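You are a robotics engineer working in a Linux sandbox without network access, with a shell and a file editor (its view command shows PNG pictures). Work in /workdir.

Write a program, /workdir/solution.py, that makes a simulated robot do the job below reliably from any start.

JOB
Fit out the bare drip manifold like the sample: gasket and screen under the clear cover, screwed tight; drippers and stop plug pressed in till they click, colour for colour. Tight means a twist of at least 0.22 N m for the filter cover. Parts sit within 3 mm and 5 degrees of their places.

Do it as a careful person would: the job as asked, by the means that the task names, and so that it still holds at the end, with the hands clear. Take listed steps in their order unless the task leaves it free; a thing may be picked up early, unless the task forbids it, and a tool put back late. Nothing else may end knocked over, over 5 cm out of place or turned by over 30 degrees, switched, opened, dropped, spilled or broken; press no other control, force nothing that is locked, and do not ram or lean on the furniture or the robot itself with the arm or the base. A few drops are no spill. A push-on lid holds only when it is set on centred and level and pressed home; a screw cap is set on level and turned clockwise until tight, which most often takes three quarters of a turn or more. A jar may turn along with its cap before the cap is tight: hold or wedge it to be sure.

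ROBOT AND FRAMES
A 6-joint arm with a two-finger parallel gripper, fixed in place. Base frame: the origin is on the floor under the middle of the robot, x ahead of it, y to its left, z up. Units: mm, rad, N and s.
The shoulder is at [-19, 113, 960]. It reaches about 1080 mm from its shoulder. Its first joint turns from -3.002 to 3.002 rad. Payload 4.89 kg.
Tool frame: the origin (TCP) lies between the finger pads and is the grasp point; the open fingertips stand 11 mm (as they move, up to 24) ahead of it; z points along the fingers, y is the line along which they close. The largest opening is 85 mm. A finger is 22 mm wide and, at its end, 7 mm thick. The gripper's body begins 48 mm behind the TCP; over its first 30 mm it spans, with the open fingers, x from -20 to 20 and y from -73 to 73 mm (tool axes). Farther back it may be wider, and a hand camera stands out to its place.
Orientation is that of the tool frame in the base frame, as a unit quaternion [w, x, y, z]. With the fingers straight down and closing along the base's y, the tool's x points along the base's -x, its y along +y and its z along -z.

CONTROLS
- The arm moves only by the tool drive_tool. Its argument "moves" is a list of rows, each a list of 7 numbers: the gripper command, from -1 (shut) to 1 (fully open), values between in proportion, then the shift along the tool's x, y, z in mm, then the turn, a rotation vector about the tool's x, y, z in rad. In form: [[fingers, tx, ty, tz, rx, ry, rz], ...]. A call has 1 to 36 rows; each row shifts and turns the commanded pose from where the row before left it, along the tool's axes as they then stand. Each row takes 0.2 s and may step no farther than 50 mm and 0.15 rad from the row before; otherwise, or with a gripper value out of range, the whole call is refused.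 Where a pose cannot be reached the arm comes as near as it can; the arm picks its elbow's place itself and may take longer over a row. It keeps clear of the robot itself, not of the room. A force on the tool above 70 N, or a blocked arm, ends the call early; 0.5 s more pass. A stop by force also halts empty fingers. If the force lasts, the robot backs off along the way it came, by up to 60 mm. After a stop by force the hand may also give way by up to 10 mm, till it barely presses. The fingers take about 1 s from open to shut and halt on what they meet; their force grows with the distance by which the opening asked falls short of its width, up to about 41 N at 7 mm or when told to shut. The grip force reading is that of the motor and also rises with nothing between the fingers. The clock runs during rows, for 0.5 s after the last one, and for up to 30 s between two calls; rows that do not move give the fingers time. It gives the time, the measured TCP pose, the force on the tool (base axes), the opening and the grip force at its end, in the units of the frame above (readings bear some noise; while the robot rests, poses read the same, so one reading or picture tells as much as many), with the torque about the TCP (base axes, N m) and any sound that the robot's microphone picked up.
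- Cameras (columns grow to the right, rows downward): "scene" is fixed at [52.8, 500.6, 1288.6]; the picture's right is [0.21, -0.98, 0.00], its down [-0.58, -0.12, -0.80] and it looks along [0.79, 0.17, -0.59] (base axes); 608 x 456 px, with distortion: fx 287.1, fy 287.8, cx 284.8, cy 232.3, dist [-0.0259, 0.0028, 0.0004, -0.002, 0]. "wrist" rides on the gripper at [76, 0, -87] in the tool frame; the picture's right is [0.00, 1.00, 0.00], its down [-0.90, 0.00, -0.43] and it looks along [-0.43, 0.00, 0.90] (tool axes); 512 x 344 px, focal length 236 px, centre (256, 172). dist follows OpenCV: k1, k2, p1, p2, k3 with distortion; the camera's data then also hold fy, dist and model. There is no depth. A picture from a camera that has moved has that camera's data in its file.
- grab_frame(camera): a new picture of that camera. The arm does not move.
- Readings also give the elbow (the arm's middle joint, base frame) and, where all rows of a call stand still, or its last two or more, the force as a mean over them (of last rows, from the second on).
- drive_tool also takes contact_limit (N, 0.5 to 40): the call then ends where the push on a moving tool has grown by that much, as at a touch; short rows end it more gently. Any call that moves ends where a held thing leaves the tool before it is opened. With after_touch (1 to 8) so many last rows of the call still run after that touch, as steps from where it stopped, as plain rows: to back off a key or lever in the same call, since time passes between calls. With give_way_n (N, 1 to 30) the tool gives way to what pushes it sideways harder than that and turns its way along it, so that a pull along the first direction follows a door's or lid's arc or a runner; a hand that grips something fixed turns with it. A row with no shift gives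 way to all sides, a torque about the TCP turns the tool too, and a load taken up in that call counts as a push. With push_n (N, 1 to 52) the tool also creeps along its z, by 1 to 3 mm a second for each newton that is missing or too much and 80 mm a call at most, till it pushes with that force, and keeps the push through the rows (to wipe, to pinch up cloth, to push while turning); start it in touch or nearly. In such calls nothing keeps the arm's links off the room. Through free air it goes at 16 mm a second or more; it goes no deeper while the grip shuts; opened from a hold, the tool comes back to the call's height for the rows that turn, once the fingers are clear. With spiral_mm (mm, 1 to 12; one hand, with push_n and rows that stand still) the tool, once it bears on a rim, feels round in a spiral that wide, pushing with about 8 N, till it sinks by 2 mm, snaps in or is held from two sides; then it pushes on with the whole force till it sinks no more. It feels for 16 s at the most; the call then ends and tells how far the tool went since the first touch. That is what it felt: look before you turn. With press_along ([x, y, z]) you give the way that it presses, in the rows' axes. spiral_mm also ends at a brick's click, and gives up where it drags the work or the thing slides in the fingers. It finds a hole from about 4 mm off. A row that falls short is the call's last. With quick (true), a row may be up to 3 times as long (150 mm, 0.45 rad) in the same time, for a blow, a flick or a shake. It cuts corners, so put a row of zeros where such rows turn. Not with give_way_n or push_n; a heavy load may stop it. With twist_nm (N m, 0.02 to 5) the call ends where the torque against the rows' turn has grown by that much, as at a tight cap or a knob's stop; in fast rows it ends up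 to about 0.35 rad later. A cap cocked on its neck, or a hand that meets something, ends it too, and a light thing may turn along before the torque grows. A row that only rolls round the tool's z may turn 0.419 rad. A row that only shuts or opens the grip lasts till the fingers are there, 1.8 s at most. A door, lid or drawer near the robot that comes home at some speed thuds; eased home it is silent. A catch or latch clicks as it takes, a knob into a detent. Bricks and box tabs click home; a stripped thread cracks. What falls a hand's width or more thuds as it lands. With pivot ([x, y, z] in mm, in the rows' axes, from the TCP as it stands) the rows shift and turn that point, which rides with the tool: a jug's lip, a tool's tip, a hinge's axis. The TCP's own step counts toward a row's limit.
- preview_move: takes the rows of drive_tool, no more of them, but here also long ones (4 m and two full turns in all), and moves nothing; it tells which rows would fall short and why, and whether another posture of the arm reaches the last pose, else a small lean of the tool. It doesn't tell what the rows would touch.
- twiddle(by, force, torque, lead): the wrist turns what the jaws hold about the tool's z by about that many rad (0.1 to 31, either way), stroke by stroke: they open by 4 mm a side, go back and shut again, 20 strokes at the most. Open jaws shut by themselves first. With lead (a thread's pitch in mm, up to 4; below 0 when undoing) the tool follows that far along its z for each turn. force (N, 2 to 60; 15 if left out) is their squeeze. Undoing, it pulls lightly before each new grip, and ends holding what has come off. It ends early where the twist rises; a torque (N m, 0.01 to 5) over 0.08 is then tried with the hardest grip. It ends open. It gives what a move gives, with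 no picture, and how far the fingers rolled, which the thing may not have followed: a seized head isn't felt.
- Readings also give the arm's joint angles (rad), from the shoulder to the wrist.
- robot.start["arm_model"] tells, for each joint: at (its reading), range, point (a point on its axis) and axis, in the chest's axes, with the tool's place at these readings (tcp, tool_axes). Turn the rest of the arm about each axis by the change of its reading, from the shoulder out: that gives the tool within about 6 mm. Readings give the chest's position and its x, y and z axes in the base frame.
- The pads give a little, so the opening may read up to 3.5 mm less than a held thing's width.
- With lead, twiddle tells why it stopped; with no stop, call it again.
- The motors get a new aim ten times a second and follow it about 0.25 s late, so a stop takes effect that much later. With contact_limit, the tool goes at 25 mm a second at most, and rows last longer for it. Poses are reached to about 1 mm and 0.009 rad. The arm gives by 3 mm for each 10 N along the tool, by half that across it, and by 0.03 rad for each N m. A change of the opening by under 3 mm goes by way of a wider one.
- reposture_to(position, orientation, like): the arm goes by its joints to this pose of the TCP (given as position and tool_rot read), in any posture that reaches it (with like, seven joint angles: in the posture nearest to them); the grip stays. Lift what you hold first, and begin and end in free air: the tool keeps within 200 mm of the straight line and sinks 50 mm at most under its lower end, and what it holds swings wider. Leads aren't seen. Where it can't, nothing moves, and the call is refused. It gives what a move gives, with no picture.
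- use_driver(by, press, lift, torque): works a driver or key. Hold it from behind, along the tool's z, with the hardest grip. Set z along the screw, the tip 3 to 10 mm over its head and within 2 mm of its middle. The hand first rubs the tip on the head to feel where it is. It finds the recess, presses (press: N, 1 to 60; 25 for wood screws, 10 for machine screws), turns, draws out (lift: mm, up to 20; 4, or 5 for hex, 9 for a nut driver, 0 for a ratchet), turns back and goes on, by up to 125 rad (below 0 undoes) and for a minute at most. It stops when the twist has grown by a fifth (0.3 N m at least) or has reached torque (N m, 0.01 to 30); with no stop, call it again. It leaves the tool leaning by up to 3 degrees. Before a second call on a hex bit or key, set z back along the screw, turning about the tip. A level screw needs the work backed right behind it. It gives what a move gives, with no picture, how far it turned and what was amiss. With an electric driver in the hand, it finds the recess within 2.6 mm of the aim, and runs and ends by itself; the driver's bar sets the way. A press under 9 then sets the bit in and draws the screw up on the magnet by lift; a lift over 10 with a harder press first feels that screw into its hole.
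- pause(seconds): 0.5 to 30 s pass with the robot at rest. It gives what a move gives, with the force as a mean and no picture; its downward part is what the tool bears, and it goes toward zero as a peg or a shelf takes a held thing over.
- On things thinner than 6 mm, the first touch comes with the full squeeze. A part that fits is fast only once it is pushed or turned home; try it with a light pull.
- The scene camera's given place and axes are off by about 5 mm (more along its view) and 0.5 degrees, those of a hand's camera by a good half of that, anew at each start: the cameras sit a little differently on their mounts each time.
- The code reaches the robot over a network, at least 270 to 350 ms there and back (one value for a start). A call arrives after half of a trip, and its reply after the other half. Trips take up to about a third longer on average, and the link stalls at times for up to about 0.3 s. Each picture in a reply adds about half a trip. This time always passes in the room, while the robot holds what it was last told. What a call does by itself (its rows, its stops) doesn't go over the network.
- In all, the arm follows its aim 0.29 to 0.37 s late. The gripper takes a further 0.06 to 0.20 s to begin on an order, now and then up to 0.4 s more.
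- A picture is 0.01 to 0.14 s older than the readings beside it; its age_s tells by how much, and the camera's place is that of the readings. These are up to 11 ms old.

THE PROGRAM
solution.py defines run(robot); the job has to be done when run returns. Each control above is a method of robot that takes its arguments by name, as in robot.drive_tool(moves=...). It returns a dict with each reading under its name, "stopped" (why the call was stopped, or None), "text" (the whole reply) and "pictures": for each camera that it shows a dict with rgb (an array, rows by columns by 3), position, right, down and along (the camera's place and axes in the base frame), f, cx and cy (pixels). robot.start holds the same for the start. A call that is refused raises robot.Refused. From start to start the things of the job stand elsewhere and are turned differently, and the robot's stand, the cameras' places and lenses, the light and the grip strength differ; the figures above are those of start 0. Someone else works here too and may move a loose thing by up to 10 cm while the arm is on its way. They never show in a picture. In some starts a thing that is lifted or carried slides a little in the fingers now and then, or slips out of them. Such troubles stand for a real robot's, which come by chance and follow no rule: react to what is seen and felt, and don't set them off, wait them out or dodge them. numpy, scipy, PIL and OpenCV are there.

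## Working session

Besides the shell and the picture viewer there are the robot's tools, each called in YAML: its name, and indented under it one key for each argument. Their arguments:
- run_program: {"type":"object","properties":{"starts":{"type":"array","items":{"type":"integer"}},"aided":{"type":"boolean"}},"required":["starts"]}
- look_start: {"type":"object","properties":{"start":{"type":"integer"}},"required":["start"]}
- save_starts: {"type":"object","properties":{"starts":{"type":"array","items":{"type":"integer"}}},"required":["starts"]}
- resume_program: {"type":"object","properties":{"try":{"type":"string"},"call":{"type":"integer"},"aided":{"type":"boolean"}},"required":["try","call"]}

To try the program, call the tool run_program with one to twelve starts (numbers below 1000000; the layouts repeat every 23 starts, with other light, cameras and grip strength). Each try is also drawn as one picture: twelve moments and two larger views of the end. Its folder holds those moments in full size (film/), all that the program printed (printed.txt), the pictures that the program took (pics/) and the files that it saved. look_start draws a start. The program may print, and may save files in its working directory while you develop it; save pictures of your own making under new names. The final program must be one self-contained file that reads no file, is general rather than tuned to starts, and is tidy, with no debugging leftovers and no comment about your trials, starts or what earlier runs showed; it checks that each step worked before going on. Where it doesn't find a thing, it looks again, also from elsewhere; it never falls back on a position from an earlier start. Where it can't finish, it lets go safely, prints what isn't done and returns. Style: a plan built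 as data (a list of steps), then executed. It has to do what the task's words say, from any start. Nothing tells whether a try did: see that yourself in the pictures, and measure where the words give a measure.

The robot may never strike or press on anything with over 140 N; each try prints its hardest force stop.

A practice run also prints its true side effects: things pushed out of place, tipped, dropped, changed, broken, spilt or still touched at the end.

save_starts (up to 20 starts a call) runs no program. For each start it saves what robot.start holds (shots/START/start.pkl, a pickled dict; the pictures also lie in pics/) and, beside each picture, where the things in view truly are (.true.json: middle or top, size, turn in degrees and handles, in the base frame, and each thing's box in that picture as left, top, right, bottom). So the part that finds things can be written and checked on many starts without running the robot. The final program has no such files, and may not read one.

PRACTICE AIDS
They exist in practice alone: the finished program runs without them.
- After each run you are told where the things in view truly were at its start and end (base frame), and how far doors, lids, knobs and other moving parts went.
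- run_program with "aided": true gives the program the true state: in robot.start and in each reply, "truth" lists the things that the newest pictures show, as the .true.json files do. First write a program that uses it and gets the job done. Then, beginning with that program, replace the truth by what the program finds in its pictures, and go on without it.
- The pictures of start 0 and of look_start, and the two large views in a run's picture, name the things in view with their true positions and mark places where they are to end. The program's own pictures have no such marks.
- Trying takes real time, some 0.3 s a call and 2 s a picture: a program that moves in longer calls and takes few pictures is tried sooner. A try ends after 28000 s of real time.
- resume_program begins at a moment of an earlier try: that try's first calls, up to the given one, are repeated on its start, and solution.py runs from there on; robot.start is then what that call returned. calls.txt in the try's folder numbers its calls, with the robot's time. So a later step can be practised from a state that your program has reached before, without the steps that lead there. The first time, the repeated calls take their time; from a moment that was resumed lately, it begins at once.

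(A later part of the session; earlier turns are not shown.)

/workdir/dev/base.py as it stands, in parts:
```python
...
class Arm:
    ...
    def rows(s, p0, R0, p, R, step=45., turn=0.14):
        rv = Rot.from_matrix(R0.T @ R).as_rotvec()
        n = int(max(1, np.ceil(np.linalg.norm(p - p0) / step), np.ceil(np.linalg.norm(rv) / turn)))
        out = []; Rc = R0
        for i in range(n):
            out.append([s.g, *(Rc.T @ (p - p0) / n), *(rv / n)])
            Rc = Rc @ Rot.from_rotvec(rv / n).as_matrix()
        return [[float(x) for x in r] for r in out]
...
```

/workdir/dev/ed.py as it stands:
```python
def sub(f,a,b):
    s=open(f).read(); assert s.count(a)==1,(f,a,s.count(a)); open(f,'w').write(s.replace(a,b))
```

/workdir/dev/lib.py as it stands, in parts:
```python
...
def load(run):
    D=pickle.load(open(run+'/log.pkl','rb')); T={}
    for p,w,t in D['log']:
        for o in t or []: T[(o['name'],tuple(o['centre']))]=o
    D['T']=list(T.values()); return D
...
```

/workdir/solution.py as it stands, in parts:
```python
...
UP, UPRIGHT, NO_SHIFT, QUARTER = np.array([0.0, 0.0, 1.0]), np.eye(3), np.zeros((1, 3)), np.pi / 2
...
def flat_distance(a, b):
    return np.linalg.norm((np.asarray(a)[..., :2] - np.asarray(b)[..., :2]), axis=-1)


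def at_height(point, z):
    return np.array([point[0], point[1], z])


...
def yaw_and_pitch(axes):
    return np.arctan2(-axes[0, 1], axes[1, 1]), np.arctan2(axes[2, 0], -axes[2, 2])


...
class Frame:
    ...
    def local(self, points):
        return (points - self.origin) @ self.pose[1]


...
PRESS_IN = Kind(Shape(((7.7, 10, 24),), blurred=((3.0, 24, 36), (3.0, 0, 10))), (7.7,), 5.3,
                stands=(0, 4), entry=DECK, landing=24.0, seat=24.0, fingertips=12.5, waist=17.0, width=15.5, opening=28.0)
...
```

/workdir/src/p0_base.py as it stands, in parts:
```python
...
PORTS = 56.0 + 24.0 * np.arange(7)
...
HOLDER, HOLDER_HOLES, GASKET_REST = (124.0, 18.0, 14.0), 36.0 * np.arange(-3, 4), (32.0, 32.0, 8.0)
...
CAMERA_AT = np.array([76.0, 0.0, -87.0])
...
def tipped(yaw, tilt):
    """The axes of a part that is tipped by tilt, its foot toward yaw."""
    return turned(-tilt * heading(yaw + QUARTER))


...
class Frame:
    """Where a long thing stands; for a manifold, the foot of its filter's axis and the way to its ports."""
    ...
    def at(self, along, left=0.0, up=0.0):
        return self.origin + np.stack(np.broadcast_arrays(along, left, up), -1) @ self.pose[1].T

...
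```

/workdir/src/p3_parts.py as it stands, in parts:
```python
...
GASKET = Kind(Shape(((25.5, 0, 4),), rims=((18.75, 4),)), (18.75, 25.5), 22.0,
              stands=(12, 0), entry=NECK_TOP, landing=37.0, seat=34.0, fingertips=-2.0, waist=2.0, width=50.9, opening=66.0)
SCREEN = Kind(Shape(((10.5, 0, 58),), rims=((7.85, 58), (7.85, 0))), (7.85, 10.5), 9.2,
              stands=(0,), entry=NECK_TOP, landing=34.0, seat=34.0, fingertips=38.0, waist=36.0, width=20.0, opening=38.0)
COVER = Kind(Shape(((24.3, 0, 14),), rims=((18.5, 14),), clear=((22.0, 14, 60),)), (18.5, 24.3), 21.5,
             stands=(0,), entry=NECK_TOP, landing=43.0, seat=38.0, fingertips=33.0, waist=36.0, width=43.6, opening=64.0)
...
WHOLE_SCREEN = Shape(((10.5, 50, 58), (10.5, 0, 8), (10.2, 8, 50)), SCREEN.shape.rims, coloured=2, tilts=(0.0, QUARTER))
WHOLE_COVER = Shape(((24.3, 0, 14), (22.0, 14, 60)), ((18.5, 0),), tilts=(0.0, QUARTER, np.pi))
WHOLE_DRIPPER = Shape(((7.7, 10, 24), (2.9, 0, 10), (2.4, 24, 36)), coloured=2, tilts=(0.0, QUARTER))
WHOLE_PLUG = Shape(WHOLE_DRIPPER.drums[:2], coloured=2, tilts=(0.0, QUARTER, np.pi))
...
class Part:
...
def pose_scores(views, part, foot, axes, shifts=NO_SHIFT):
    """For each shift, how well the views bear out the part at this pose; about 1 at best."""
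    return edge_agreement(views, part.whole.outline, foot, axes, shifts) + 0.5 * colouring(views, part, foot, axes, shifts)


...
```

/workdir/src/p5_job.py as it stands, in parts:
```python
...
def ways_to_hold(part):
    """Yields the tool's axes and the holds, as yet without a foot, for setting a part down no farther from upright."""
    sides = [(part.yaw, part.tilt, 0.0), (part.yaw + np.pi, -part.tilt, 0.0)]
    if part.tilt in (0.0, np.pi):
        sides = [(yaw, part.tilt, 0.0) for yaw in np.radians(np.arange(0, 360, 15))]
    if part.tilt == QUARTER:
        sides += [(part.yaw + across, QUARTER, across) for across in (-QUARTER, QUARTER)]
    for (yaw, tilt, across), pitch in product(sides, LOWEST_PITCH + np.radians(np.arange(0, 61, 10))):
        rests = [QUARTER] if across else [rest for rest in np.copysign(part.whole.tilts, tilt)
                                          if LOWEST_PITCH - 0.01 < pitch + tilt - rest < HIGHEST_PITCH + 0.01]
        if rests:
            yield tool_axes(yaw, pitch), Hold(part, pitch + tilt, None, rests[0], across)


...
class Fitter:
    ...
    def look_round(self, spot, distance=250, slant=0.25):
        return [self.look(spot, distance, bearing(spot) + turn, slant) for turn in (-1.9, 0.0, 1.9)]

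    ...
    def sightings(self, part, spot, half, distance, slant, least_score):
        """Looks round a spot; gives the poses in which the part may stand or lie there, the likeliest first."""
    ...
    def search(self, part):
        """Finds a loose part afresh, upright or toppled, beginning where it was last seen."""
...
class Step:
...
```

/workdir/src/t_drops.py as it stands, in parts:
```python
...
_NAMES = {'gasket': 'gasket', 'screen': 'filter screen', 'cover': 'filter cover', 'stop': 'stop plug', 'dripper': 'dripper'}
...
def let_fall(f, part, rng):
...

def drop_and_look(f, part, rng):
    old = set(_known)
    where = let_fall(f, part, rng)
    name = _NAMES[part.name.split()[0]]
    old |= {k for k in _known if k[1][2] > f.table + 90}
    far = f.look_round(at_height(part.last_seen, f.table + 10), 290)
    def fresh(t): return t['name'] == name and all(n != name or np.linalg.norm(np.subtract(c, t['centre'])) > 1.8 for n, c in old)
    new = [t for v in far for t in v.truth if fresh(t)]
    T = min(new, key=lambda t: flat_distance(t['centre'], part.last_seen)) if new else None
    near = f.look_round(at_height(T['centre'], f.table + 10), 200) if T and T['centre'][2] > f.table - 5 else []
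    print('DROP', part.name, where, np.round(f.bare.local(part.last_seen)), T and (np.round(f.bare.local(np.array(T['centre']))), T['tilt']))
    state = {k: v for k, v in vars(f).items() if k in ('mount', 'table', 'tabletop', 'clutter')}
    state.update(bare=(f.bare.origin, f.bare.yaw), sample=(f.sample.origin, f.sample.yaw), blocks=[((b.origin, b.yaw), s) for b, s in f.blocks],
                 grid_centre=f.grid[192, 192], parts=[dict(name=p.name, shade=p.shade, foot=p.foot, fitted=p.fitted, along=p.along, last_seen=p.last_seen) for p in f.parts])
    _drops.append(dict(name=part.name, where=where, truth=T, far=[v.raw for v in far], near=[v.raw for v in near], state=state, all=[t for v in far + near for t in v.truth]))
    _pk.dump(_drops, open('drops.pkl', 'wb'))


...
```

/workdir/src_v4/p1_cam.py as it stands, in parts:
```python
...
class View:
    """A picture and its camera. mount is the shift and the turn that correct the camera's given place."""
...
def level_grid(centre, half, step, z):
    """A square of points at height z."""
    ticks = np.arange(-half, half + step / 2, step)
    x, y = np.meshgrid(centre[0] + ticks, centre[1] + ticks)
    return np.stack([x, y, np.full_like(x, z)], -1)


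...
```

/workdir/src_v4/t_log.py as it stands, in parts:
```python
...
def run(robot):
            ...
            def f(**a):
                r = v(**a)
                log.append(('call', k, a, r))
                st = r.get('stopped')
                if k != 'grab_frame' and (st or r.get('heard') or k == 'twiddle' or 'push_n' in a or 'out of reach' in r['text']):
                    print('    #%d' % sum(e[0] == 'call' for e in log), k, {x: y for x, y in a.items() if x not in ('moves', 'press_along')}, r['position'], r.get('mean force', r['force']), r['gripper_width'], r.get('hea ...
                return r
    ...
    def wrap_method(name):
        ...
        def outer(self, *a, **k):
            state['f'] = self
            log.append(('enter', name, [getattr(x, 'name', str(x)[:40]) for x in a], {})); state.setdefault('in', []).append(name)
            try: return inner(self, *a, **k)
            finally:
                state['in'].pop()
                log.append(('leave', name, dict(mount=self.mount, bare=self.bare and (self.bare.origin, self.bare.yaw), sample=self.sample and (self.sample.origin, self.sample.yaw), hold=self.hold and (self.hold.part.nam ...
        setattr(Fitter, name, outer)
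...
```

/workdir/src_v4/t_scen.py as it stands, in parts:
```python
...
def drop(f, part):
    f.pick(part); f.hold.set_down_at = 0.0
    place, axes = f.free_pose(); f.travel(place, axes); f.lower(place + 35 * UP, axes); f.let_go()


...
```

```bash
cd /workdir && python - <<'E'
exec(open('dev/ed.py').read())
sub('src/p5_job.py','''    if part.tilt == QUARTER:
        sides +=''','''    if abs(part.tilt - QUARTER) < 0.2:
        sides +=''')
s=open('src/t_drops.py').read()
a=s.index('def drop_and_look'); 
s=s[:a]+'''def drop(f, part, rng):
    if part.foot is None: f.search(part)
    old = set(_known)
    where = let_fall(f, part, rng)
    name = _NAMES[part.name.split()[0]]
    old |= {k for k in _known if k[1][2] > f.table + 90}
    far = f.look_round(at_height(part.last_seen, f.table + 10), 290)
    def fresh(t): return t['name'] == name and all(n != name or np.linalg.norm(np.subtract(c, t['centre'])) > 1.8 for n, c in old)
    new = [t for v in far for t in v.truth if fresh(t)]
    T = min(new, key=lambda t: flat_distance(t['centre'], part.last_seen)) if new else None
    print('DROP', part.name, where, T and (np.round(f.bare.local(np.array(T['centre']))), T['tilt']))
    if not T or T['centre'][2] < f.table - 5: _gone.add(part.name)


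_gone = set()
_hft, _fit, _search = Fitter.hold_for_turning, Fitter.fit, Fitter.search


def hft(self, part):
    axes, hold = _hft(self, part)
    print('    PLAN', part.name, np.round(self.bare.local(part.foot + part.whole.height / 2 * part.axes[:, 2])), 't%.0f' % np.degrees(part.tilt), 'ax' if hold.across else 'rad', 'p%.0f ->%.0f' % (np.degrees(yaw_and_pitch(axes)[1]), np.degrees(hold.set_down_at)), hold.foot)
    return axes, hold


def fit2(self, part):
    if part.name not in _gone: _fit(self, part)


Fitter.hold_for_turning = hft
Fitter.fit = fit2
MOST_VAIN_SEARCHES = 1
_assembly = assembly


def assembly(parts):
    rng = np.random.default_rng(int(abs(parts[0].foot[0]) * 1000 + abs(parts[0].foot[1]) * 10) + 7)
    plan = []
    for step in _assembly(parts)[:-1]:
        if step.title.startswith('fit') and rng.random() < (0.45 if step.arguments[0].kind is PRESS_IN else 0.15):
            plan.append(Step('drop ' + step.arguments[0].name, lambda f, p: drop(f, p, rng), step.arguments, attempts=2, vital=False))
        step.vital = False
        if not step.title.startswith('screw'): plan.append(step)
    return plan
'''
open('src/t_recover.py','w').write(s)
E
cat src/p?_*.py src/t_recover.py src/t_log.py > solution.py && python -m py_compile solution.py
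```

```text
(no output)
```

run_program:
  starts: [23,24,25,26,27,28]
  aided: true

```text
start 23: the program ran to its end; ended at 1222 s after 534 calls; force stops 0; side effects: none; picture: runs/034_start23/film.png
truly, at the start (base frame, mm): bare drip manifold middle [415.0, 662.0, 764.0], turned 93.0 degrees; gasket middle [476.0, 470.0, 754.0], turned 5.0 degrees; filter screen middle [388.0, 476.0, 769.0], turned -101.0 degrees; filter cover middle [319.0, 505.0, 770.0], turned -18.0 degrees; dripper middle [485.0, 876.0, 758.0], turned 33.0 degrees; stop plug middle [317.0, 843.0, 752.0], turned -55.0 degrees; dripper middle [497.0, 572.0, 762.0], turned 0.0 degrees; dripper middle [497.0, 644.0, 762.0], turned 0.0 degrees; dripper middle [497.0, 716.0, 762.0], turned 0.0 degrees; dripper middle [538.0, 705.0, 758.0], turned -70.0 degrees; mouldy soil block middle [230.0, 540.0, 761.0], turned 20.0 degrees; sample drip manifold middle [305.0, 680.0, 789.0], turned 90.0 degrees; plastic plant pot middle [90.0, 490.0, 785.0], turned 0.0 degrees; vermiculite cup middle [100.0, 630.0, 783.0], turned 0.0 degrees; gasket rest middle [476.0, 470.0, 746.0], turned 95.0 degrees; dripper holder middle [497.0, 680.0, 747.0], turned 90.0 degrees
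truly, at the end (base frame, mm): bare drip manifold middle [415.0, 662.0, 764.0], turned 93.0 degrees; gasket middle [423.0, 572.0, 776.0], turned 11.0 degrees; filter screen middle [422.0, 571.0, 803.0], turned -131.0 degrees; filter cover middle [423.0, 572.0, 814.0], turned 5.0 degrees; dripper middle [420.0, 628.0, 782.0], turned -174.0 degrees; dripper middle [419.0, 652.0, 782.0], turned -141.0 degrees; stop plug middle [418.0, 676.0, 776.0], turned -49.0 degrees; dripper middle [416.0, 700.0, 782.0], turned -60.0 degrees; dripper middle [415.0, 724.0, 782.0], turned 6.0 degrees; dripper middle [414.0, 748.0, 782.0], turned -142.0 degrees; dripper middle [412.0, 772.0, 782.0], turned 12.0 degrees; dripper holder middle [497.0, 680.0, 747.0], turned 90.0 degrees; sample drip manifold middle [305.0, 680.0, 789.0], turned 90.0 degrees; gasket rest middle [476.0, 470.0, 746.0], turned 95.0 degrees; mouldy soil block middle [230.0, 540.0, 761.0], turned 20.0 degrees; vermiculite cup middle [100.0, 630.0, 783.0], turned 0.0 degrees
truly, parts that move: seed packet flap turns from 0 (shut) to 180 (open) degrees: 0 at the start, 0 to 0 on the way, 0 at the end
DROP dripper of port 7 seat (array([200.,  -1.,  43.]), 0)
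DROP dripper of port 6 seat (array([170.,  55.,   9.]), 110)
DROP dripper of port 1 way (array([122., -49.,   8.]), 91)
the manifold is fitted out
t 1222.2 pics 105 cpu 124

start 24: the program ran to its end; ended at 2672 s after 1000 calls; force stops 0; side effects: none; picture: runs/034_start24/film.png
truly, at the start (base frame, mm): bare drip manifold middle [293.0, 770.0, 764.0], turned 48.0 degrees; gasket middle [183.0, 568.0, 754.0], turned -47.0 degrees; filter screen middle [114.0, 615.0, 769.0], turned 12.0 degrees; filter cover middle [63.0, 660.0, 770.0], turned -101.0 degrees; dripper middle [337.0, 695.0, 762.0], turned -45.0 degrees; dripper middle [453.0, 910.0, 758.0], turned 147.0 degrees; stop plug middle [388.0, 746.0, 756.0], turned -45.0 degrees; dripper middle [357.0, 655.0, 758.0], turned -86.0 degrees; dripper middle [312.0, 670.0, 762.0], turned -45.0 degrees; dripper middle [363.0, 721.0, 762.0], turned -45.0 degrees; dripper middle [255.0, 557.0, 758.0], turned -73.0 degrees; plastic plant pot middle [-85.0, 849.0, 785.0], turned -45.0 degrees
truly, at the end (base frame, mm): bare drip manifold middle [292.0, 769.0, 764.0], turned 47.0 degrees; gasket middle [234.0, 701.0, 776.0], turned -19.0 degrees; filter screen middle [233.0, 701.0, 803.0], turned -99.0 degrees; filter cover middle [234.0, 701.0, 814.0], turned -114.0 degrees; dripper middle [272.0, 742.0, 782.0], turned 135.0 degrees; dripper middle [288.0, 760.0, 782.0], turned 102.0 degrees; stop plug middle [304.0, 777.0, 776.0], turned -97.0 degrees; dripper middle [320.0, 795.0, 782.0], turned 4.0 degrees; dripper middle [337.0, 813.0, 782.0], turned -21.0 degrees; dripper middle [353.0, 830.0, 782.0], turned -45.0 degrees; dripper middle [369.0, 848.0, 782.0], turned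 -67.0 degrees; dripper holder middle [337.0, 695.0, 747.0], turned 45.0 degrees; sample drip manifold middle [202.0, 831.0, 789.0], turned 45.0 degrees; mouldy soil block middle [49.0, 785.0, 761.0], turned -25.0 degrees; plastic plant pot middle [-85.0, 849.0, 785.0], turned -45.0 degrees
DROP gasket seat (array([-1., -5., 47.]), 28)
setback: fit the gasket: the gasket is nowhere to be seen
setback: fit the screen: the screen does not sit in its place
setback: fit the cover: the cover does not go in
DROP dripper of port 2 rise (array([297.,   4.,   8.]), 91)
DROP stop plug way (array([117., -51.,  12.]), 180)
not fitted: the gasket
the manifold is fitted out
t 2671.7 pics 224 cpu 527

start 25: the program ran to its end; ended at 1283 s after 511 calls; force stops 0; side effects: none; picture: runs/034_start25/film.png
truly, at the start (base frame, mm): bare drip manifold middle [140.0, 825.0, 764.0], turned 46.0 degrees; gasket middle [45.0, 652.0, 754.0], turned -41.0 degrees; filter screen middle [12.0, 725.0, 769.0], turned 167.0 degrees; filter cover middle [-25.0, 759.0, 770.0], turned -45.0 degrees; dripper middle [209.0, 721.0, 758.0], turned 134.0 degrees; dripper middle [302.0, 982.0, 758.0], turned -99.0 degrees; stop plug middle [247.0, 817.0, 756.0], turned -45.0 degrees; dripper middle [-55.0, 799.0, 758.0], turned -25.0 degrees; dripper middle [308.0, 924.0, 758.0], turned -94.0 degrees; dripper middle [256.0, 767.0, 758.0], turned 116.0 degrees; dripper middle [120.0, 634.0, 758.0], turned -42.0 degrees; gasket rest middle [45.0, 652.0, 746.0], turned 49.0 degrees
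truly, at the end (base frame, mm): bare drip manifold middle [140.0, 825.0, 764.0], turned 46.0 degrees; gasket middle [80.0, 758.0, 776.0], turned -59.0 degrees; filter screen middle [80.0, 757.0, 803.0], turned 89.0 degrees; filter cover middle [80.0, 758.0, 814.0], turned -65.0 degrees; dripper middle [119.0, 798.0, 782.0], turned -130.0 degrees; dripper middle [135.0, 816.0, 782.0], turned 10.0 degrees; stop plug middle [152.0, 833.0, 776.0], turned -57.0 degrees; dripper middle [169.0, 850.0, 782.0], turned 130.0 degrees; dripper middle [185.0, 867.0, 782.0], turned 159.0 degrees; dripper middle [202.0, 885.0, 782.0], turned 25.0 degrees; dripper middle [219.0, 902.0, 782.0], turned -42.0 degrees; dripper holder middle [196.0, 766.0, 747.0], turned 45.0 degrees; sample drip manifold middle [60.0, 902.0, 789.0], turned 45.0 degrees; gasket rest middle [45.0, 652.0, 746.0], turned 49.0 degrees; seed dish middle [-21.0, 1138.0, 753.0], turned -45.0 degrees
DROP dripper of port 5 rise (array([290., -37.,   8.]), 91)
DROP dripper of port 1 rise (array([ 124., -120.,    8.]), 91)
the manifold is fitted out
t 1283.0 pics 98 cpu 234

start 26: the program ran to its end; ended at 1623 s after 605 calls; force stops 0; side effects: drip yellow on the floor; picture: runs/034_start26/film.png
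truly, at the start (base frame, mm): bare drip manifold middle [319.0, 797.0, 764.0], turned 48.0 degrees; gasket middle [229.0, 604.0, 754.0], turned -56.0 degrees; filter screen middle [47.0, 771.0, 769.0], turned -83.0 degrees; filter cover middle [110.0, 702.0, 770.0], turned -178.0 degrees; dripper middle [373.0, 727.0, 762.0], turned -47.0 degrees; dripper middle [520.0, 851.0, 758.0], turned -30.0 degrees; stop plug middle [425.0, 776.0, 756.0], turned -47.0 degrees; dripper middle [293.0, 653.0, 762.0], turned -47.0 degrees; dripper middle [392.0, 946.0, 758.0], turned -113.0 degrees; dripper middle [197.0, 697.0, 758.0], turned 84.0 degrees; dripper middle [320.0, 678.0, 762.0], turned -47.0 degrees
truly, at the end (base frame, mm): bare drip manifold middle [319.0, 795.0, 764.0], turned 48.0 degrees; gasket middle [260.0, 726.0, 776.0], turned -46.0 degrees; filter screen middle [262.0, 727.0, 803.0], turned -83.0 degrees; filter cover middle [261.0, 726.0, 814.0], turned -166.0 degrees; dripper middle [299.0, 768.0, 782.0], turned -53.0 degrees; dripper middle [315.0, 786.0, 782.0], turned -180.0 degrees; stop plug middle [331.0, 804.0, 776.0], turned -53.0 degrees; dripper middle [347.0, 821.0, 782.0], turned -71.0 degrees; dripper middle [379.0, 857.0, 782.0], turned -99.0 degrees; dripper middle [395.0, 875.0, 782.0], turned -162.0 degrees; dripper holder middle [373.0, 727.0, 747.0], turned 43.0 degrees; sample drip manifold middle [237.0, 866.0, 789.0], turned 45.0 degrees; gasket rest middle [229.0, 604.0, 746.0], turned 34.0 degrees; mouldy soil block middle [85.0, 820.0, 761.0], turned -25.0 degrees; vermiculite cup middle [57.0, 976.0, 783.0], turned -45.0 degrees; seed dish middle [156.0, 1103.0, 753.0], turned -45.0 degrees
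DROP dripper of port 6 way (array([87., 59.,  9.]), 114)
DROP dripper of port 5 way (array([175.,  -0.,  42.]), 0)
setback: fit the dripper of port 5: the dripper of port 5 is nowhere to be seen
DROP dripper of port 2 rise (array([280., -82.,   8.]), 91)
not fitted: the dripper of port 5
the manifold is fitted out
t 1622.6 pics 123 cpu 371

start 27: the program ran to its end; ended at 2689 s after 1080 calls; force stops 0; side effects: none; picture: runs/034_start27/film.png
truly, at the start (base frame, mm): bare drip manifold middle [609.0, 570.0, 764.0], turned -48.0 degrees; gasket middle [452.0, 687.0, 754.0], turned -142.0 degrees; filter screen middle [492.0, 746.0, 769.0], turned -164.0 degrees; filter cover middle [547.0, 789.0, 770.0], turned -20.0 degrees; stop plug middle [605.0, 460.0, 756.0], turned -135.0 degrees; dripper middle [477.0, 588.0, 762.0], turned -135.0 degrees; dripper middle [486.0, 518.0, 758.0], turned 114.0 degrees; dripper middle [669.0, 394.0, 758.0], turned -156.0 degrees; dripper middle [424.0, 601.0, 758.0], turned -7.0 degrees; gasket rest middle [452.0, 687.0, 746.0], turned -52.0 degrees; dripper holder middle [554.0, 511.0, 747.0], turned -45.0 degrees
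truly, at the end (base frame, mm): bare drip manifold middle [608.0, 570.0, 764.0], turned -48.0 degrees; gasket middle [546.0, 635.0, 776.0], turned -20.0 degrees; filter screen middle [546.0, 635.0, 803.0], turned -98.0 degrees; filter cover middle [546.0, 635.0, 814.0], turned 2.0 degrees; dripper middle [583.0, 594.0, 782.0], turned -122.0 degrees; dripper middle [599.0, 576.0, 782.0], turned -141.0 degrees; stop plug middle [615.0, 558.0, 776.0], turned -159.0 degrees; dripper middle [631.0, 540.0, 782.0], turned 171.0 degrees; dripper middle [647.0, 522.0, 782.0], turned 64.0 degrees; dripper middle [663.0, 504.0, 782.0], turned 76.0 degrees; dripper middle [679.0, 486.0, 782.0], turned 115.0 degrees; dripper holder middle [553.0, 512.0, 747.0], turned -45.0 degrees; sample drip manifold middle [689.0, 647.0, 789.0], turned -45.0 degrees; gasket rest middle [452.0, 687.0, 746.0], turned -52.0 degrees; vermiculite cup middle [799.0, 827.0, 783.0], turned -135.0 degrees; seed dish middle [926.0, 728.0, 753.0], turned -135.0 degrees
DROP gasket rise (array([-104.,  -46.,   13.]), 20)
setback: fit the gasket: the gasket is not where it was
setback: fit the gasket: the gasket is not where it was
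setback: fit the gasket: the gasket is not where it was
setback: fit the gasket: the gasket is not where it was
setback: fit the gasket: the gasket is not where it was
setback: fit the gasket: the gasket is not where it was
setback: fit the gasket: the gasket is not where it was
setback: fit the gasket: the gasket is not where it was
setback: fit the gasket: the gasket is not where it was
DROP dripper of port 7 seat (array([199.,  -1.,  43.]), 0)
DROP dripper of port 6 way (array([244., -87.,  18.]), 0)
DROP dripper of port 5 seat (array([175.,  -0.,  42.]), 0)
setback: fit the dripper of port 5: the dripper of port 5 has left the hand
setback: fit the dripper of port 5: the dripper of port 5 has left the hand
setback: fit the dripper of port 2: the dripper of port 2 is not where it was
the manifold is fitted out
t 2688.6 pics 265 cpu 415

start 28: the program ran to its end; ended at 1804 s after 694 calls; force stops 0; side effects: none; picture: runs/034_start28/film.png
truly, at the start (base frame, mm): bare drip manifold middle [210.0, 828.0, 764.0], turned 41.0 degrees; gasket middle [114.0, 644.0, 754.0], turned -48.0 degrees; filter screen middle [142.0, 586.0, 769.0], turned -2.0 degrees; filter cover middle [-6.0, 746.0, 770.0], turned -63.0 degrees; dripper middle [267.0, 766.0, 762.0], turned -45.0 degrees; dripper middle [391.0, 871.0, 758.0], turned -155.0 degrees; stop plug middle [324.0, 932.0, 752.0], turned 179.0 degrees; dripper middle [83.0, 734.0, 758.0], turned -65.0 degrees; dripper middle [241.0, 740.0, 762.0], turned -45.0 degrees; dripper middle [202.0, 643.0, 758.0], turned 151.0 degrees; dripper middle [216.0, 715.0, 762.0], turned -45.0 degrees; plastic plant pot middle [-156.0, 919.0, 785.0], turned -45.0 degrees
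truly, at the end (base frame, mm): bare drip manifold middle [210.0, 828.0, 764.0], turned 41.0 degrees; gasket middle [144.0, 766.0, 776.0], turned -66.0 degrees; filter screen middle [143.0, 766.0, 803.0], turned -2.0 degrees; filter cover middle [144.0, 767.0, 814.0], turned -69.0 degrees; dripper middle [229.0, 772.0, 748.0], turned 94.0 degrees; dripper middle [204.0, 819.0, 782.0], turned -48.0 degrees; stop plug middle [223.0, 834.0, 776.0], turned -169.0 degrees; dripper middle [241.0, 850.0, 782.0], turned -71.0 degrees; dripper middle [259.0, 866.0, 782.0], turned -38.0 degrees; dripper middle [134.0, 676.0, 748.0], turned 28.0 degrees; dripper middle [295.0, 897.0, 782.0], turned 159.0 degrees; dripper holder middle [267.0, 766.0, 747.0], turned 45.0 degrees; sample drip manifold middle [131.0, 902.0, 789.0], turned 45.0 degrees; gasket rest middle [113.0, 643.0, 746.0], turned 42.0 degrees; mouldy soil block middle [-21.0, 856.0, 761.0], turned -25.0 degrees; vermiculite cup middle [-49.0, 1011.0, 783.0], turned -45.0 degrees
DROP dripper of port 6 way (array([-66., -64.,   8.]), 91)
setback: fit the dripper of port 6: the dripper of port 6 is nowhere to be seen
DROP dripper of port 2 way (array([126., -52.,   8.]), 91)
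DROP dripper of port 1 rise (array([ 69., -51.,   8.]), 91)
setback: fit the dripper of port 1: the dripper of port 1 is nowhere to be seen
DROP stop plug way (array([171.,   9.,  46.]), 0)
not fitted: the dripper of port 6
not fitted: the dripper of port 1
the manifold is fitted out
t 1803.8 pics 163 cpu 341
```

```bash
cd /workdir && grep -nE "DROP|PLAN|sightings|setback" runs/034_start28/trace.txt | cut -c1-260; echo; grep -nE "DROP|PLAN|sightings|setback|pick part" runs/034_start27/trace.txt | cut -c1-240 | head -60
```

```text
60:DROP dripper of port 6 way (array([-66., -64.,   8.]), 91)
62:    sightings dripper of port 6 [231. 738. 850.] (220, 290) [127.  692.9 751.8] y110 t90 s0.64
63:    sightings dripper of port 6 [127. 693. 752.] (66, 200) 
64:    sightings dripper of port 6 [104. 643. 740.] (220, 290) [127.3 691.3 749.2] y115 t85 s0.67
65:    sightings dripper of port 6 [270. 757. 740.] (220, 290) [125.5 692.7 748.5] y117 t90 s0.74
66:    sightings dripper of port 6 [403. 909. 740.] (220, 290) 
67:    sightings dripper of port 6 [ 258. 1049.  740.] (220, 290) 
68:    sightings dripper of port 6 [101. 955. 740.] (220, 290) 
69:    sightings dripper of port 6 [-85. 928. 740.] (220, 290) 
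70:    sightings dripper of port 6 [-25. 795. 740.] (220, 290) [125.4 690.7 749.9] y116 t90 s0.62 | [129.5 679.6 739.8] y0 t0 s0.53
71:setback: fit the dripper of port 6: the dripper of port 6 is nowhere to be seen
96:DROP dripper of port 2 way (array([126., -52.,   8.]), 91)
103:    sightings dripper of port 2 [267. 804. 852.] (220, 290) [260.2 796.1 747.5] y224 t90 s0.65
104:    sightings dripper of port 2 [260. 796. 748.] (66, 200) [260.  796.7 747.5] y223 t90 s0.77
105:    PLAN dripper of port 2 [126. -52.   8.] t90 ax p20 ->90 [-3.  17.  28.3]
108:    sightings dripper of port 2 [ 32. 724. 747.] (220, 290) [ 32.9 723.9 747.4] y105 t90 s0.76
109:    sightings dripper of port 2 [ 33. 724. 747.] (66, 200) [ 32.6 723.8 747.5] y105 t90 s0.87
110:    PLAN dripper of port 2 [-120.   23.    8.] t90 rad p-30 ->0 [-13.72  -0.    31.2 ]
113:    sightings dripper of port 2 [ 52. 725. 740.] (220, 290) [ 52.1 724.6 739.8] y0 t0 s0.94 | [ 52.  724.6 739.8] y0 t0 s0.89
114:    sightings dripper of port 2 [ 52. 725. 740.] (66, 200) [ 52.3 724.7 739.8] y0 t0 s1.04 | [ 52.3 724.7 739.8] y0 t0 s1.00
127:DROP dripper of port 1 rise (array([ 69., -51.,   8.]), 91)
134:    sightings dripper of port 1 [267. 764. 851.] (220, 290) [211.4 770.  748.9] y186 t90 s0.79
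135:    sightings dripper of port 1 [211. 770. 749.] (66, 200) 
136:    sightings dripper of port 1 [105. 642. 740.] (220, 290) [213.4 767.9 754.4] y192 t108 s0.67
137:    sightings dripper of port 1 [270. 756. 740.] (220, 290) [211.6 769.9 747.6] y188 t90 s0.80
138:    sightings dripper of port 1 [403. 908. 740.] (220, 290) [235.3 782.9 774.4] y73 t160 s0.77
139:    sightings dripper of port 1 [235. 783. 774.] (66, 200) 
140:    sightings dripper of port 1 [ 258. 1048.  740.] (220, 290) 
141:    sightings dripper of port 1 [102. 954. 740.] (220, 290) [216.6 781.4 766.7] y152 t134 s0.69
142:    sightings dripper of port 1 [-85. 926. 740.] (220, 290) 
143:    sightings dripper of port 1 [-25. 794. 740.] (220, 290) [-193.6  989.4  747.5] y226 t90 s0.56
144:    sightings dripper of port 1 [-194.  989.  748.] (66, 200) 
145:setback: fit the dripper of port 1: the dripper of port 1 is nowhere to be seen
147:DROP stop plug way (array([171.,   9.,  46.]), 0)
154:    sightings stop plug [269. 885. 853.] (220, 290) [268.  883.6 773.6] y0 t0 s1.38
155:    sightings stop plug [268. 884. 774.] (54, 200) [268.  883.8 773.6] y0 t0 s1.35
156:    PLAN stop plug [171.   9.  46.] t0 rad p-10 ->0 [ 7.95  0.   39.44]
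159:    sightings stop plug [ 52. 724. 740.] (220, 290) [ 53.2 723.6 739.8] y0 t0 s1.41 | [ 53.2 723.6 739.8] y0 t0 s1.36 | [-49.5 880.5 747.4] y80 t90 s0.62
160:    sightings stop plug [ 53. 724. 740.] (54, 200) [ 53.2 723.8 739.8] y0 t0 s1.33 | [ 53.2 723.8 739.8] y0 t0 s1.28

9:    pick part d(tool) [-0.67 -0.01  0.01] share 0.92 mis 0.11 w 66.4 pitch -0
11:DROP gasket rise (array([-104.,  -46.,   13.]), 20)
18:    sightings gasket [451. 685. 854.] (220, 290) [443.1 680.8 751.6] y0 t0 s1.22 | [443.1 680.8 751.6] y0 t0 s1.22 | [443.8 681.4 753.1] y38 t20 s1.18 | [502.9 605.1 774.6] y47 t69 s0.62
19:    sightings gasket [443. 681. 752.] (34, 200) [442.1 680.2 751.6] y0 t0 s1.14 | [444.7 683.2 747.6] y0 t0 s0.91 | [448.8 678.  758.7] y2 t26 s0.74
20:    pick part d(tool) [-0.28 -0.63 -0.  ] share 0.33 mis 0.12 w 66.7 pitch 0
21:setback: fit the gasket: the gasket is not where it was
29:    sightings gasket [442. 680. 752.] (220, 290) [442.9 680.9 751.6] y0 t0 s1.24 | [442.9 680.9 751.6] y0 t0 s1.24 | [443.5 681.4 747.6] y0 t0 s1.19 | [615.3 646.1 763.4] y227 t67 s0.75
30:    sightings gasket [443. 681. 752.] (34, 200) [442.1 680.2 751.6] y0 t0 s1.14 | [444.7 683.2 747.6] y0 t0 s0.93 | [448.8 677.7 759. ] y6 t27 s0.75
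31:    pick part d(tool) [-0.78 -0.75  0.  ] share 0.32 mis 0.06 w 66.7 pitch -0
32:setback: fit the gasket: the gasket is not where it was
40:    sightings gasket [442. 680. 752.] (220, 290) [442.8 680.8 751.6] y0 t0 s1.24 | [442.8 680.8 751.6] y0 t0 s1.24 | [443.6 681.5 753.6] y39 t21 s1.22 | [615.1 646.5 763.1] y228 t66 s0.77
41:    sightings gasket [443. 681. 752.] (34, 200) [441.8 680.3 751.6] y0 t0 s1.14 | [444.6 683.2 747.6] y0 t0 s0.92 | [446.7 677.5 747.6] y0 t0 s0.77
42:    pick part d(tool) [-0.96 -1.13  0.  ] share 0.31 mis 0.09 w 66.7 pitch 0
43:setback: fit the gasket: the gasket is not where it was
51:    sightings gasket [442. 680. 752.] (220, 290) [443.  680.9 751.6] y0 t0 s1.25 | [443.  680.9 751.6] y0 t0 s1.25 | [443.6 681.4 747.6] y0 t0 s1.19 | [613.7 648.1 763.3] y225 t67 s0.71
52:    sightings gasket [443. 681. 752.] (34, 200) [441.9 680.1 751.6] y0 t0 s1.13 | [444.7 683.1 747.6] y0 t0 s0.90
53:    pick part d(tool) [-0.86 -1.23 -0.01] share 0.31 mis 0.07 w 66.7 pitch 0
54:setback: fit the gasket: the gasket is not where it was
62:    sightings gasket [442. 680. 752.] (220, 290) [442.7 680.7 751.6] y0 t0 s1.25 | [442.7 680.7 751.6] y0 t0 s1.25 | [443.5 681.3 753.3] y39 t21 s1.20 | [447.3 559.7 763.1] y45 t67 s0.75
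63:    sightings gasket [443. 681. 752.] (34, 200) [442.1 680.1 751.6] y0 t0 s1.13 | [444.3 682.8 747.6] y0 t0 s0.95 | [448.8 677.4 758.8] y5 t26 s0.74
64:    pick part d(tool) [-0.75 -0.65 -0.01] share 0.29 mis 0.06 w 66.7 pitch 0
65:setback: fit the gasket: the gasket is not where it was
73:    sightings gasket [442. 680. 752.] (220, 290) [443.  680.7 751.6] y0 t0 s1.23 | [443.  680.7 751.6] y0 t0 s1.23 | [443.6 681.3 754.1] y38 t21 s1.21 | [615.3 646.4 763.2] y229 t66 s0.80
74:    sightings gasket [443. 681. 752.] (34, 200) [441.8 680.2 751.6] y0 t0 s1.15 | [448.8 677.8 758.9] y7 t26 s0.75
75:    pick part d(tool) [-1.23 -1.31  0.  ] share 0.35 mis 0.10 w 66.7 pitch -0
76:setback: fit the gasket: the gasket is not where it was
84:    sightings gasket [442. 680. 752.] (220, 290) [442.8 680.8 751.6] y0 t0 s1.25 | [442.8 680.8 751.6] y0 t0 s1.25 | [443.4 681.4 747.6] y0 t0 s1.20 | [606.8 655.  763.3] y225 t67 s0.72
85:    sightings gasket [443. 681. 752.] (34, 200) [441.9 680.  751.6] y0 t0 s1.14 | [444.9 683.  747.6] y0 t0 s0.92 | [447.1 675.7 747.6] y0 t0 s0.74
86:    pick part d(tool) [-1.44 -1.22 -0.01] share 0.32 mis 0.06 w 66.7 pitch 0
87:setback: fit the gasket: the gasket is not where it was
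95:    sightings gasket [442. 680. 752.] (220, 290) [442.7 680.5 751.6] y0 t0 s1.24 | [442.7 680.5 751.6] y0 t0 s1.24 | [443.4 681.2 747.6] y0 t0 s1.20 | [526.  587.7 772.9] y228 t69 s0.63
96:    sightings gasket [443. 681. 752.] (34, 200) [441.9 680.2 751.6] y0 t0 s1.14 | [444.5 682.9 747.6] y0 t0 s0.95
97:    pick part d(tool) [-1.17 -1.   -0.  ] share 0.32 mis 0.05 w 66.7 pitch 0
98:setback: fit the gasket: the gasket is not where it was
106:    sightings gasket [442. 680. 752.] (220, 290) [442.9 680.8 751.6] y0 t0 s1.24 | [442.9 680.8 751.6] y0 t0 s1.24 | [443.5 681.3 747.6] y0 t0 s1.19 | [501.2 615.  772.2] y215 t67 s0.61
107:    sightings gasket [443. 681. 752.] (34, 200) [441.9 680.4 751.6] y0 t0 s1.15 | [444.6 683.2 747.6] y0 t0 s0.93 | [448.7 677.4 758.7] y4 t26 s0.75
108:    pick part d(tool) [-0.62 -0.91  0.  ] share 0.36 mis 0.06 w 66.7 pitch -0
109:setback: fit the gasket: the gasket is not where it was
117:    sightings gasket [442. 680. 752.] (220, 290) [443.1 681.  751.6] y0 t0 s1.24 | [443.1 681.  751.6] y0 t0 s1.24 | [443.6 681.5 754.1] y39 t21 s1.21 | [614.9 647.1 763.1] y229 t66 s0.79
118:    sightings gasket [443. 681. 752.] (34, 200) [442.  679.8 754.2] y0 t0 s1.15 | [445.3 682.6 748.3] y0 t0 s0.91 | [444.7 683.4 747.6] y0 t0 s0.91
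119:    PLAN gasket [-104.  -48.   17.] t0 rad p0 ->0 [ 0.    0.   19.61]
122:    sightings gasket [827. 448. 747.] (220, 290) [828.3 447.1 739.6] y0 t0 s1.18 | [828.3 447.1 739.6] y0 t0 s1.18 | [828.3 447.  739.6] y0 t0 s1.13 | [822.9 442.8 739.6] y0 t0 s0.77
123:    sightings gasket [828. 447. 740.] (34, 200) [828.3 447.1 739.6] y0 t0 s1.24 | [828.3 447.  739.6] y0 t0 s1.19 | [827.7 447.  739.6] y0 t0 s1.17
124:    pick part d(tool) [ 0.06 -0.09 -0.  ] share 0.95 mis 0.09 w 66.8 pitch 0
138:    pick part d(tool) [-0.66 -0.15  0.  ] share 0.91 mis 0.37 w 38.0 pitch 0
151:    pick part d(tool) [-0.14 -0.57  0.03] share 0.70 mis 0.23 w 64.5 pitch -10
163:    pick part d(tool) [1.19 0.82 0.01] share 0.95 mis 0.05 w 28.5 pitch 0
164:DROP dripper of port 7 seat (array([199.,  -1.,  43.]), 0)
171:    pick part d(tool) [ 0.35 -0.5   0.25] share 1.00 mis 0.25 w 27.9 pitch 35
173:DROP dripper of port 6 way (array([244., -87.,  18.]), 0)
180:    sightings dripper of port 6 [633. 408. 853.] (220, 290) [641.2 394.1 774.7] y188 t163 s0.97 | [644.9 394.6 739.6] y0 t0 s0.96
181:    sightings dripper of port 6 [641. 394. 775.] (66, 200) [644.7 394.5 739.6] y0 t0 s1.04 | [644.7 394.6 739.6] y0 t0 s0.99
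182:    pick part d(tool) [0.2  0.09 0.14] share 1.00 mis 0.21 w 28.0 pitch 35
193:    pick part d(tool) [ 0.13  0.88 -0.01] share 0.95 mis 0.07 w 28.5 pitch -5
196:DROP dripper of port 5 seat (array([175.,  -0.,  42.]), 0)
203:    sightings dripper of port 5 [647. 521. 850.] (220, 290) [586.  507.4 747.5] y285 t90 s0.72 | [582.4 523.  739.6] y0 t0 s0.61
204:    sightings dripper of port 5 [586. 507. 748.] (66, 200) [586.3 507.8 747.4] y287 t90 s0.69
205:    PLAN dripper of port 5 [105. -47.   8.] t90 ax p30 ->90 [ -8.  -17.   27.6]
207:setback: fit the dripper of port 5: the dripper of port 5 has left the hand
210:    sightings dripper of port 5 [753. 369. 863.] (220, 290) [740.3 366.7 747.3] y28 t90 s0.83
```

```bash
cd /workdir && cat > dev/sight.py <<'E'
"""rebuilds the sightings calls of a run"""
exec(open('/workdir/dev/drops.py').read())
def sight_calls(run):
    log=pickle.load(open('/workdir/runs/%s/log.pkl'%run,'rb')); out=[]; cur=None; last=None
    for e in log:
        if e[0]=='enter' and e[1]=='sightings': cur=dict(name=e[2][0],args=e[2][1:],raw=[])
        if e[0]=='call':
            if e[1]=='grab_frame' and cur is not None and 'wrist' in e[3]['pictures']:
                ax=Rotation.from_quat(np.roll(last['tool_rot'],-1)).as_matrix()
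                cur['raw'].append(({**e[3]['pictures']['wrist'],'position':np.array(last['position'])+ax@CAMERA_AT},last['gripper_width'])); cur.setdefault('truth',[]).extend(e[3].get('truth') or [])
            elif e[1]!='grab_frame': last=e[3]
        if e[0]=='leave' and e[1]=='sightings': cur['state']=e[2]; out.append(cur); cur=None
    return out
def rebuilt(C):
    S=C['state']; f=Fitter(Rb); f.mount=S['mount']; f.bare,f.sample=Frame(*S['bare']),Frame(*S['sample']); f.table=f.bare.origin[2]
    f.grid=level_grid(f.bare.at(90),480,2.5,f.table); f.tabletop=np.ones(f.grid.shape[:2],bool); f.clutter=np.zeros(f.grid.shape[:2])
    f.blocks=[(Frame(*b),s) for b,s in S.get('blocks',[])]
    K={'gasket':(GASKET,GASKET.shape),'screen':(SCREEN,WHOLE_SCREEN),'cover':(COVER,WHOLE_COVER),'stop':(PRESS_IN,WHOLE_PLUG),'dripper':(PRESS_IN,WHOLE_DRIPPER)}
    for n,foot,fitted,sh in S['parts']:
        k,w=K[n.split()[0]]; along=PORTS[int(n[-1])-1] if n[-1].isdigit() else PORTS[2] if k is PRESS_IN else 0.
        f.parts.append(Part(n,k,along,sh,w,foot=foot,fitted=fitted))
    V=[View(p,f.mount,w) for p,w in C['raw']]; f.look_round=lambda *a: V
    return f,[p for p in f.parts if p.name==C['name']][0],V
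def spot(C): return np.array([float(x) for x in C['args'][0].strip('[]').split()])
E
python - <<'E'
exec(open('/workdir/dev/sight.py').read())
C=sight_calls('034_start28'); rows=[]
for i,c in enumerate(C): print(i,c['name'][-6:],c['args'][:3],end=' ; ') if i in(1,15,16) else 0
for i in (1,16):
    f,part,V=rebuilt(C[i]); rows.append(np.hstack([np.uint8(v.rgb[...,::-1]) for v in V]))
cv2.imwrite('v/a.png',np.vstack(rows))
E
```

```text
1 port 6 ['[126.99 692.92 751.75]', '66', '200'] ; 15 port 1 ['[267.04 764.36 850.71]', '220', '290'] ; 16 port 1 ['[211.38 769.98 748.89]', '66', '200'] ; 
```

View /workdir/v/a.png

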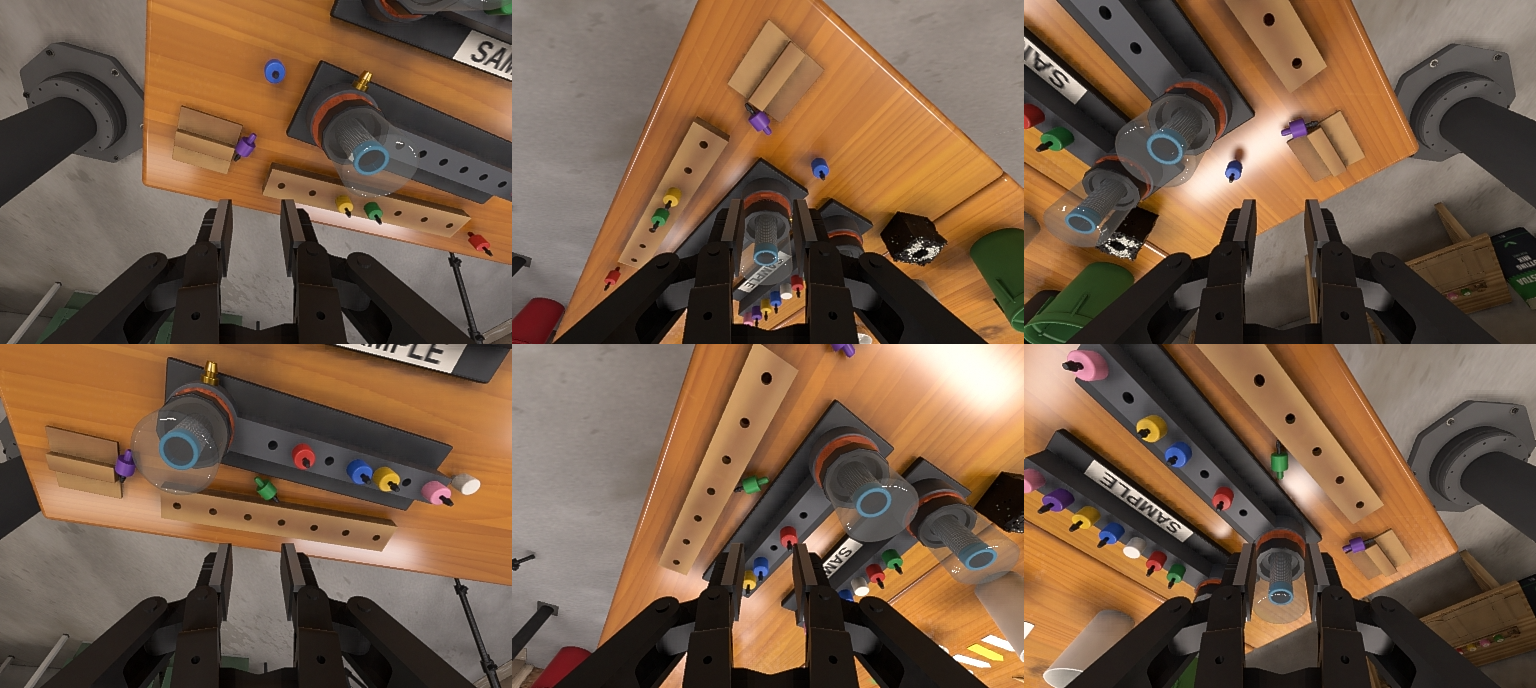

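```bash
cd /workdir && sed -i "s/log.append(('leave', name, dict(mount=self.mount,/log.append(('leave', name, dict(mount=self.mount, blocks=[((b.origin, b.yaw), s) for b, s in self.blocks],/" src/t_log.py && cat > dev/d11.py <<'E'
exec(open('/workdir/dev/sight.py').read())
C=sight_calls(sys.argv[1]); fp=fit_pose; cp=colour_patches
for i in map(int,sys.argv[2:]):
    f,part,V=rebuilt(C[i]); c=spot(C[i]); TT=C[i].get('truth',[]); print(i,part.name,c,{(t['name'],tuple(t['centre']),t['tilt'],t['yaw'],tuple(t['size'])) for t in TT if flat_distance(t['centre'],c)<50 or t['name']=='dripper holder'})
    if not f.blocks:
        for t in {t['name']:t for t in TT}.values():
            if t['name']=='dripper holder': f.blocks.append((Frame(at_height(t['centre'],f.table),np.radians(t['yaw'])),HOLDER))
            if t['name']=='gasket rest': f.blocks.append((Frame(at_height(t['centre'],f.table),f.bare.yaw),GASKET_REST))
    def fit_pose(views,part,ground,middle,yaw,tilt):
        s=fp(views,part,ground,middle,yaw,tilt); m=s.foot+part.whole.height/2*tipped(s.yaw,s.tilt)[:,2]
        if s.score>0.4: print('  from',middle,'t%.0f y%.0f'%(np.degrees(tilt),np.degrees(yaw)),'->',m,'t%.0f y%.0f s%.2f raw %.2f'%(np.degrees(s.tilt),np.degrees(s.yaw),s.score,pose_scores(views,part,s.foot,tipped(s.yaw,s.tilt))[0]))
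        return s
    def colour_patches(*a):
        r=cp(*a); print(' patches',*r[:8]); return r
    S=f.sightings(part,c,float(C[i]['args'][1]),200,0,0.4); print([round(s.score,2) for s in S])
E
OMP_NUM_THREADS=1 python dev/d11.py 034_start28 1 16
```

```text
1 dripper of port 6 [127.  692.9 751.8] {('dripper holder', (267.0, 766.0, 747.0), 0, 45.0, (248.0, 36.0, 14.0)), ('dripper', (134.0, 676.0, 748.0), 91, 28.0, (16.0, 16.0, 36.0))}
 patches [133.  676.9 739.8] [ 87.  732.9 739.8]
  from [135.5 677.5 749.8] t90 y120 -> [134.5 676.1 750. ] t90 y118 s0.78 raw 0.78
  from [137.5 677.5 747.5] t90 y135 -> [137.9 677.2 747.5] t90 y134 s0.48 raw 0.48
  from [137.5 684.5 750.7] t90 y240 -> [138.4 685.4 750.7] t90 y238 s0.43 raw 0.43
  from [137.5 677.5 756.6] t22 y200 -> [137.3 677.6 757.4] t26 y208 s0.40 raw 0.44
  from [128.5 677.5 756.6] t45 y0 -> [128.2 677.  756.6] t47 y-4 s0.41 raw 0.45
  from [135.5 675.5 750. ] t68 y115 -> [135.5 674.4 750. ] t68 y116 s0.56 raw 0.60
  from [139.5 681.5 749.6] t112 y229 -> [140.  682.1 749.8] t109 y231 s0.44 raw 0.48
  from [138.5 677.5 754.9] t135 y191 -> [139.7 678.2 753.6] t132 y192 s0.41 raw 0.45
[np.float64(0.78)]
16 dripper of port 1 [211.4 770.  748.9] {('dripper', (229.0, 772.0, 748.0), 91, 94.0, (16.0, 16.0, 36.0)), ('dripper holder', (267.0, 766.0, 747.0), 0, 45.0, (248.0, 36.0, 14.0)), ('dripper', (204.0, 819.0, 782.0), 0, -48.0, (16.0, 16.0, 36.0))}
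 patches [227.4 772.  739.8] [145.4 784.  837.8]
  from [227.9 773.5 747.5] t90 y195 -> [228.8 773.4 747.4] t90 y194 s0.60 raw 0.60
  from [231.9 766.5 756.2] t90 y135 -> [233.2 765.6 756.2] t90 y134 s0.49 raw 0.49
  from [220.9 768.5 747.5] t90 y30 -> [219.7 768.  747.4] t90 y33 s0.42 raw 0.42
  from [227.9 772.5 752.5] t90 y270 -> [228.  773.1 752.4] t90 y268 s0.41 raw 0.41
  from [229.9 771.5 749.6] t68 y180 -> [230.5 771.4 750. ] t73 y180 s0.54 raw 0.58
  from [226.9 772.5 749.6] t112 y180 -> [227.5 772.3 750.2] t113 y179 s0.45 raw 0.49
  from [231.9 771.5 754.9] t135 y191 -> [232.6 771.9 755. ] t139 y188 s0.44 raw 0.48
[np.float64(0.6)]
```

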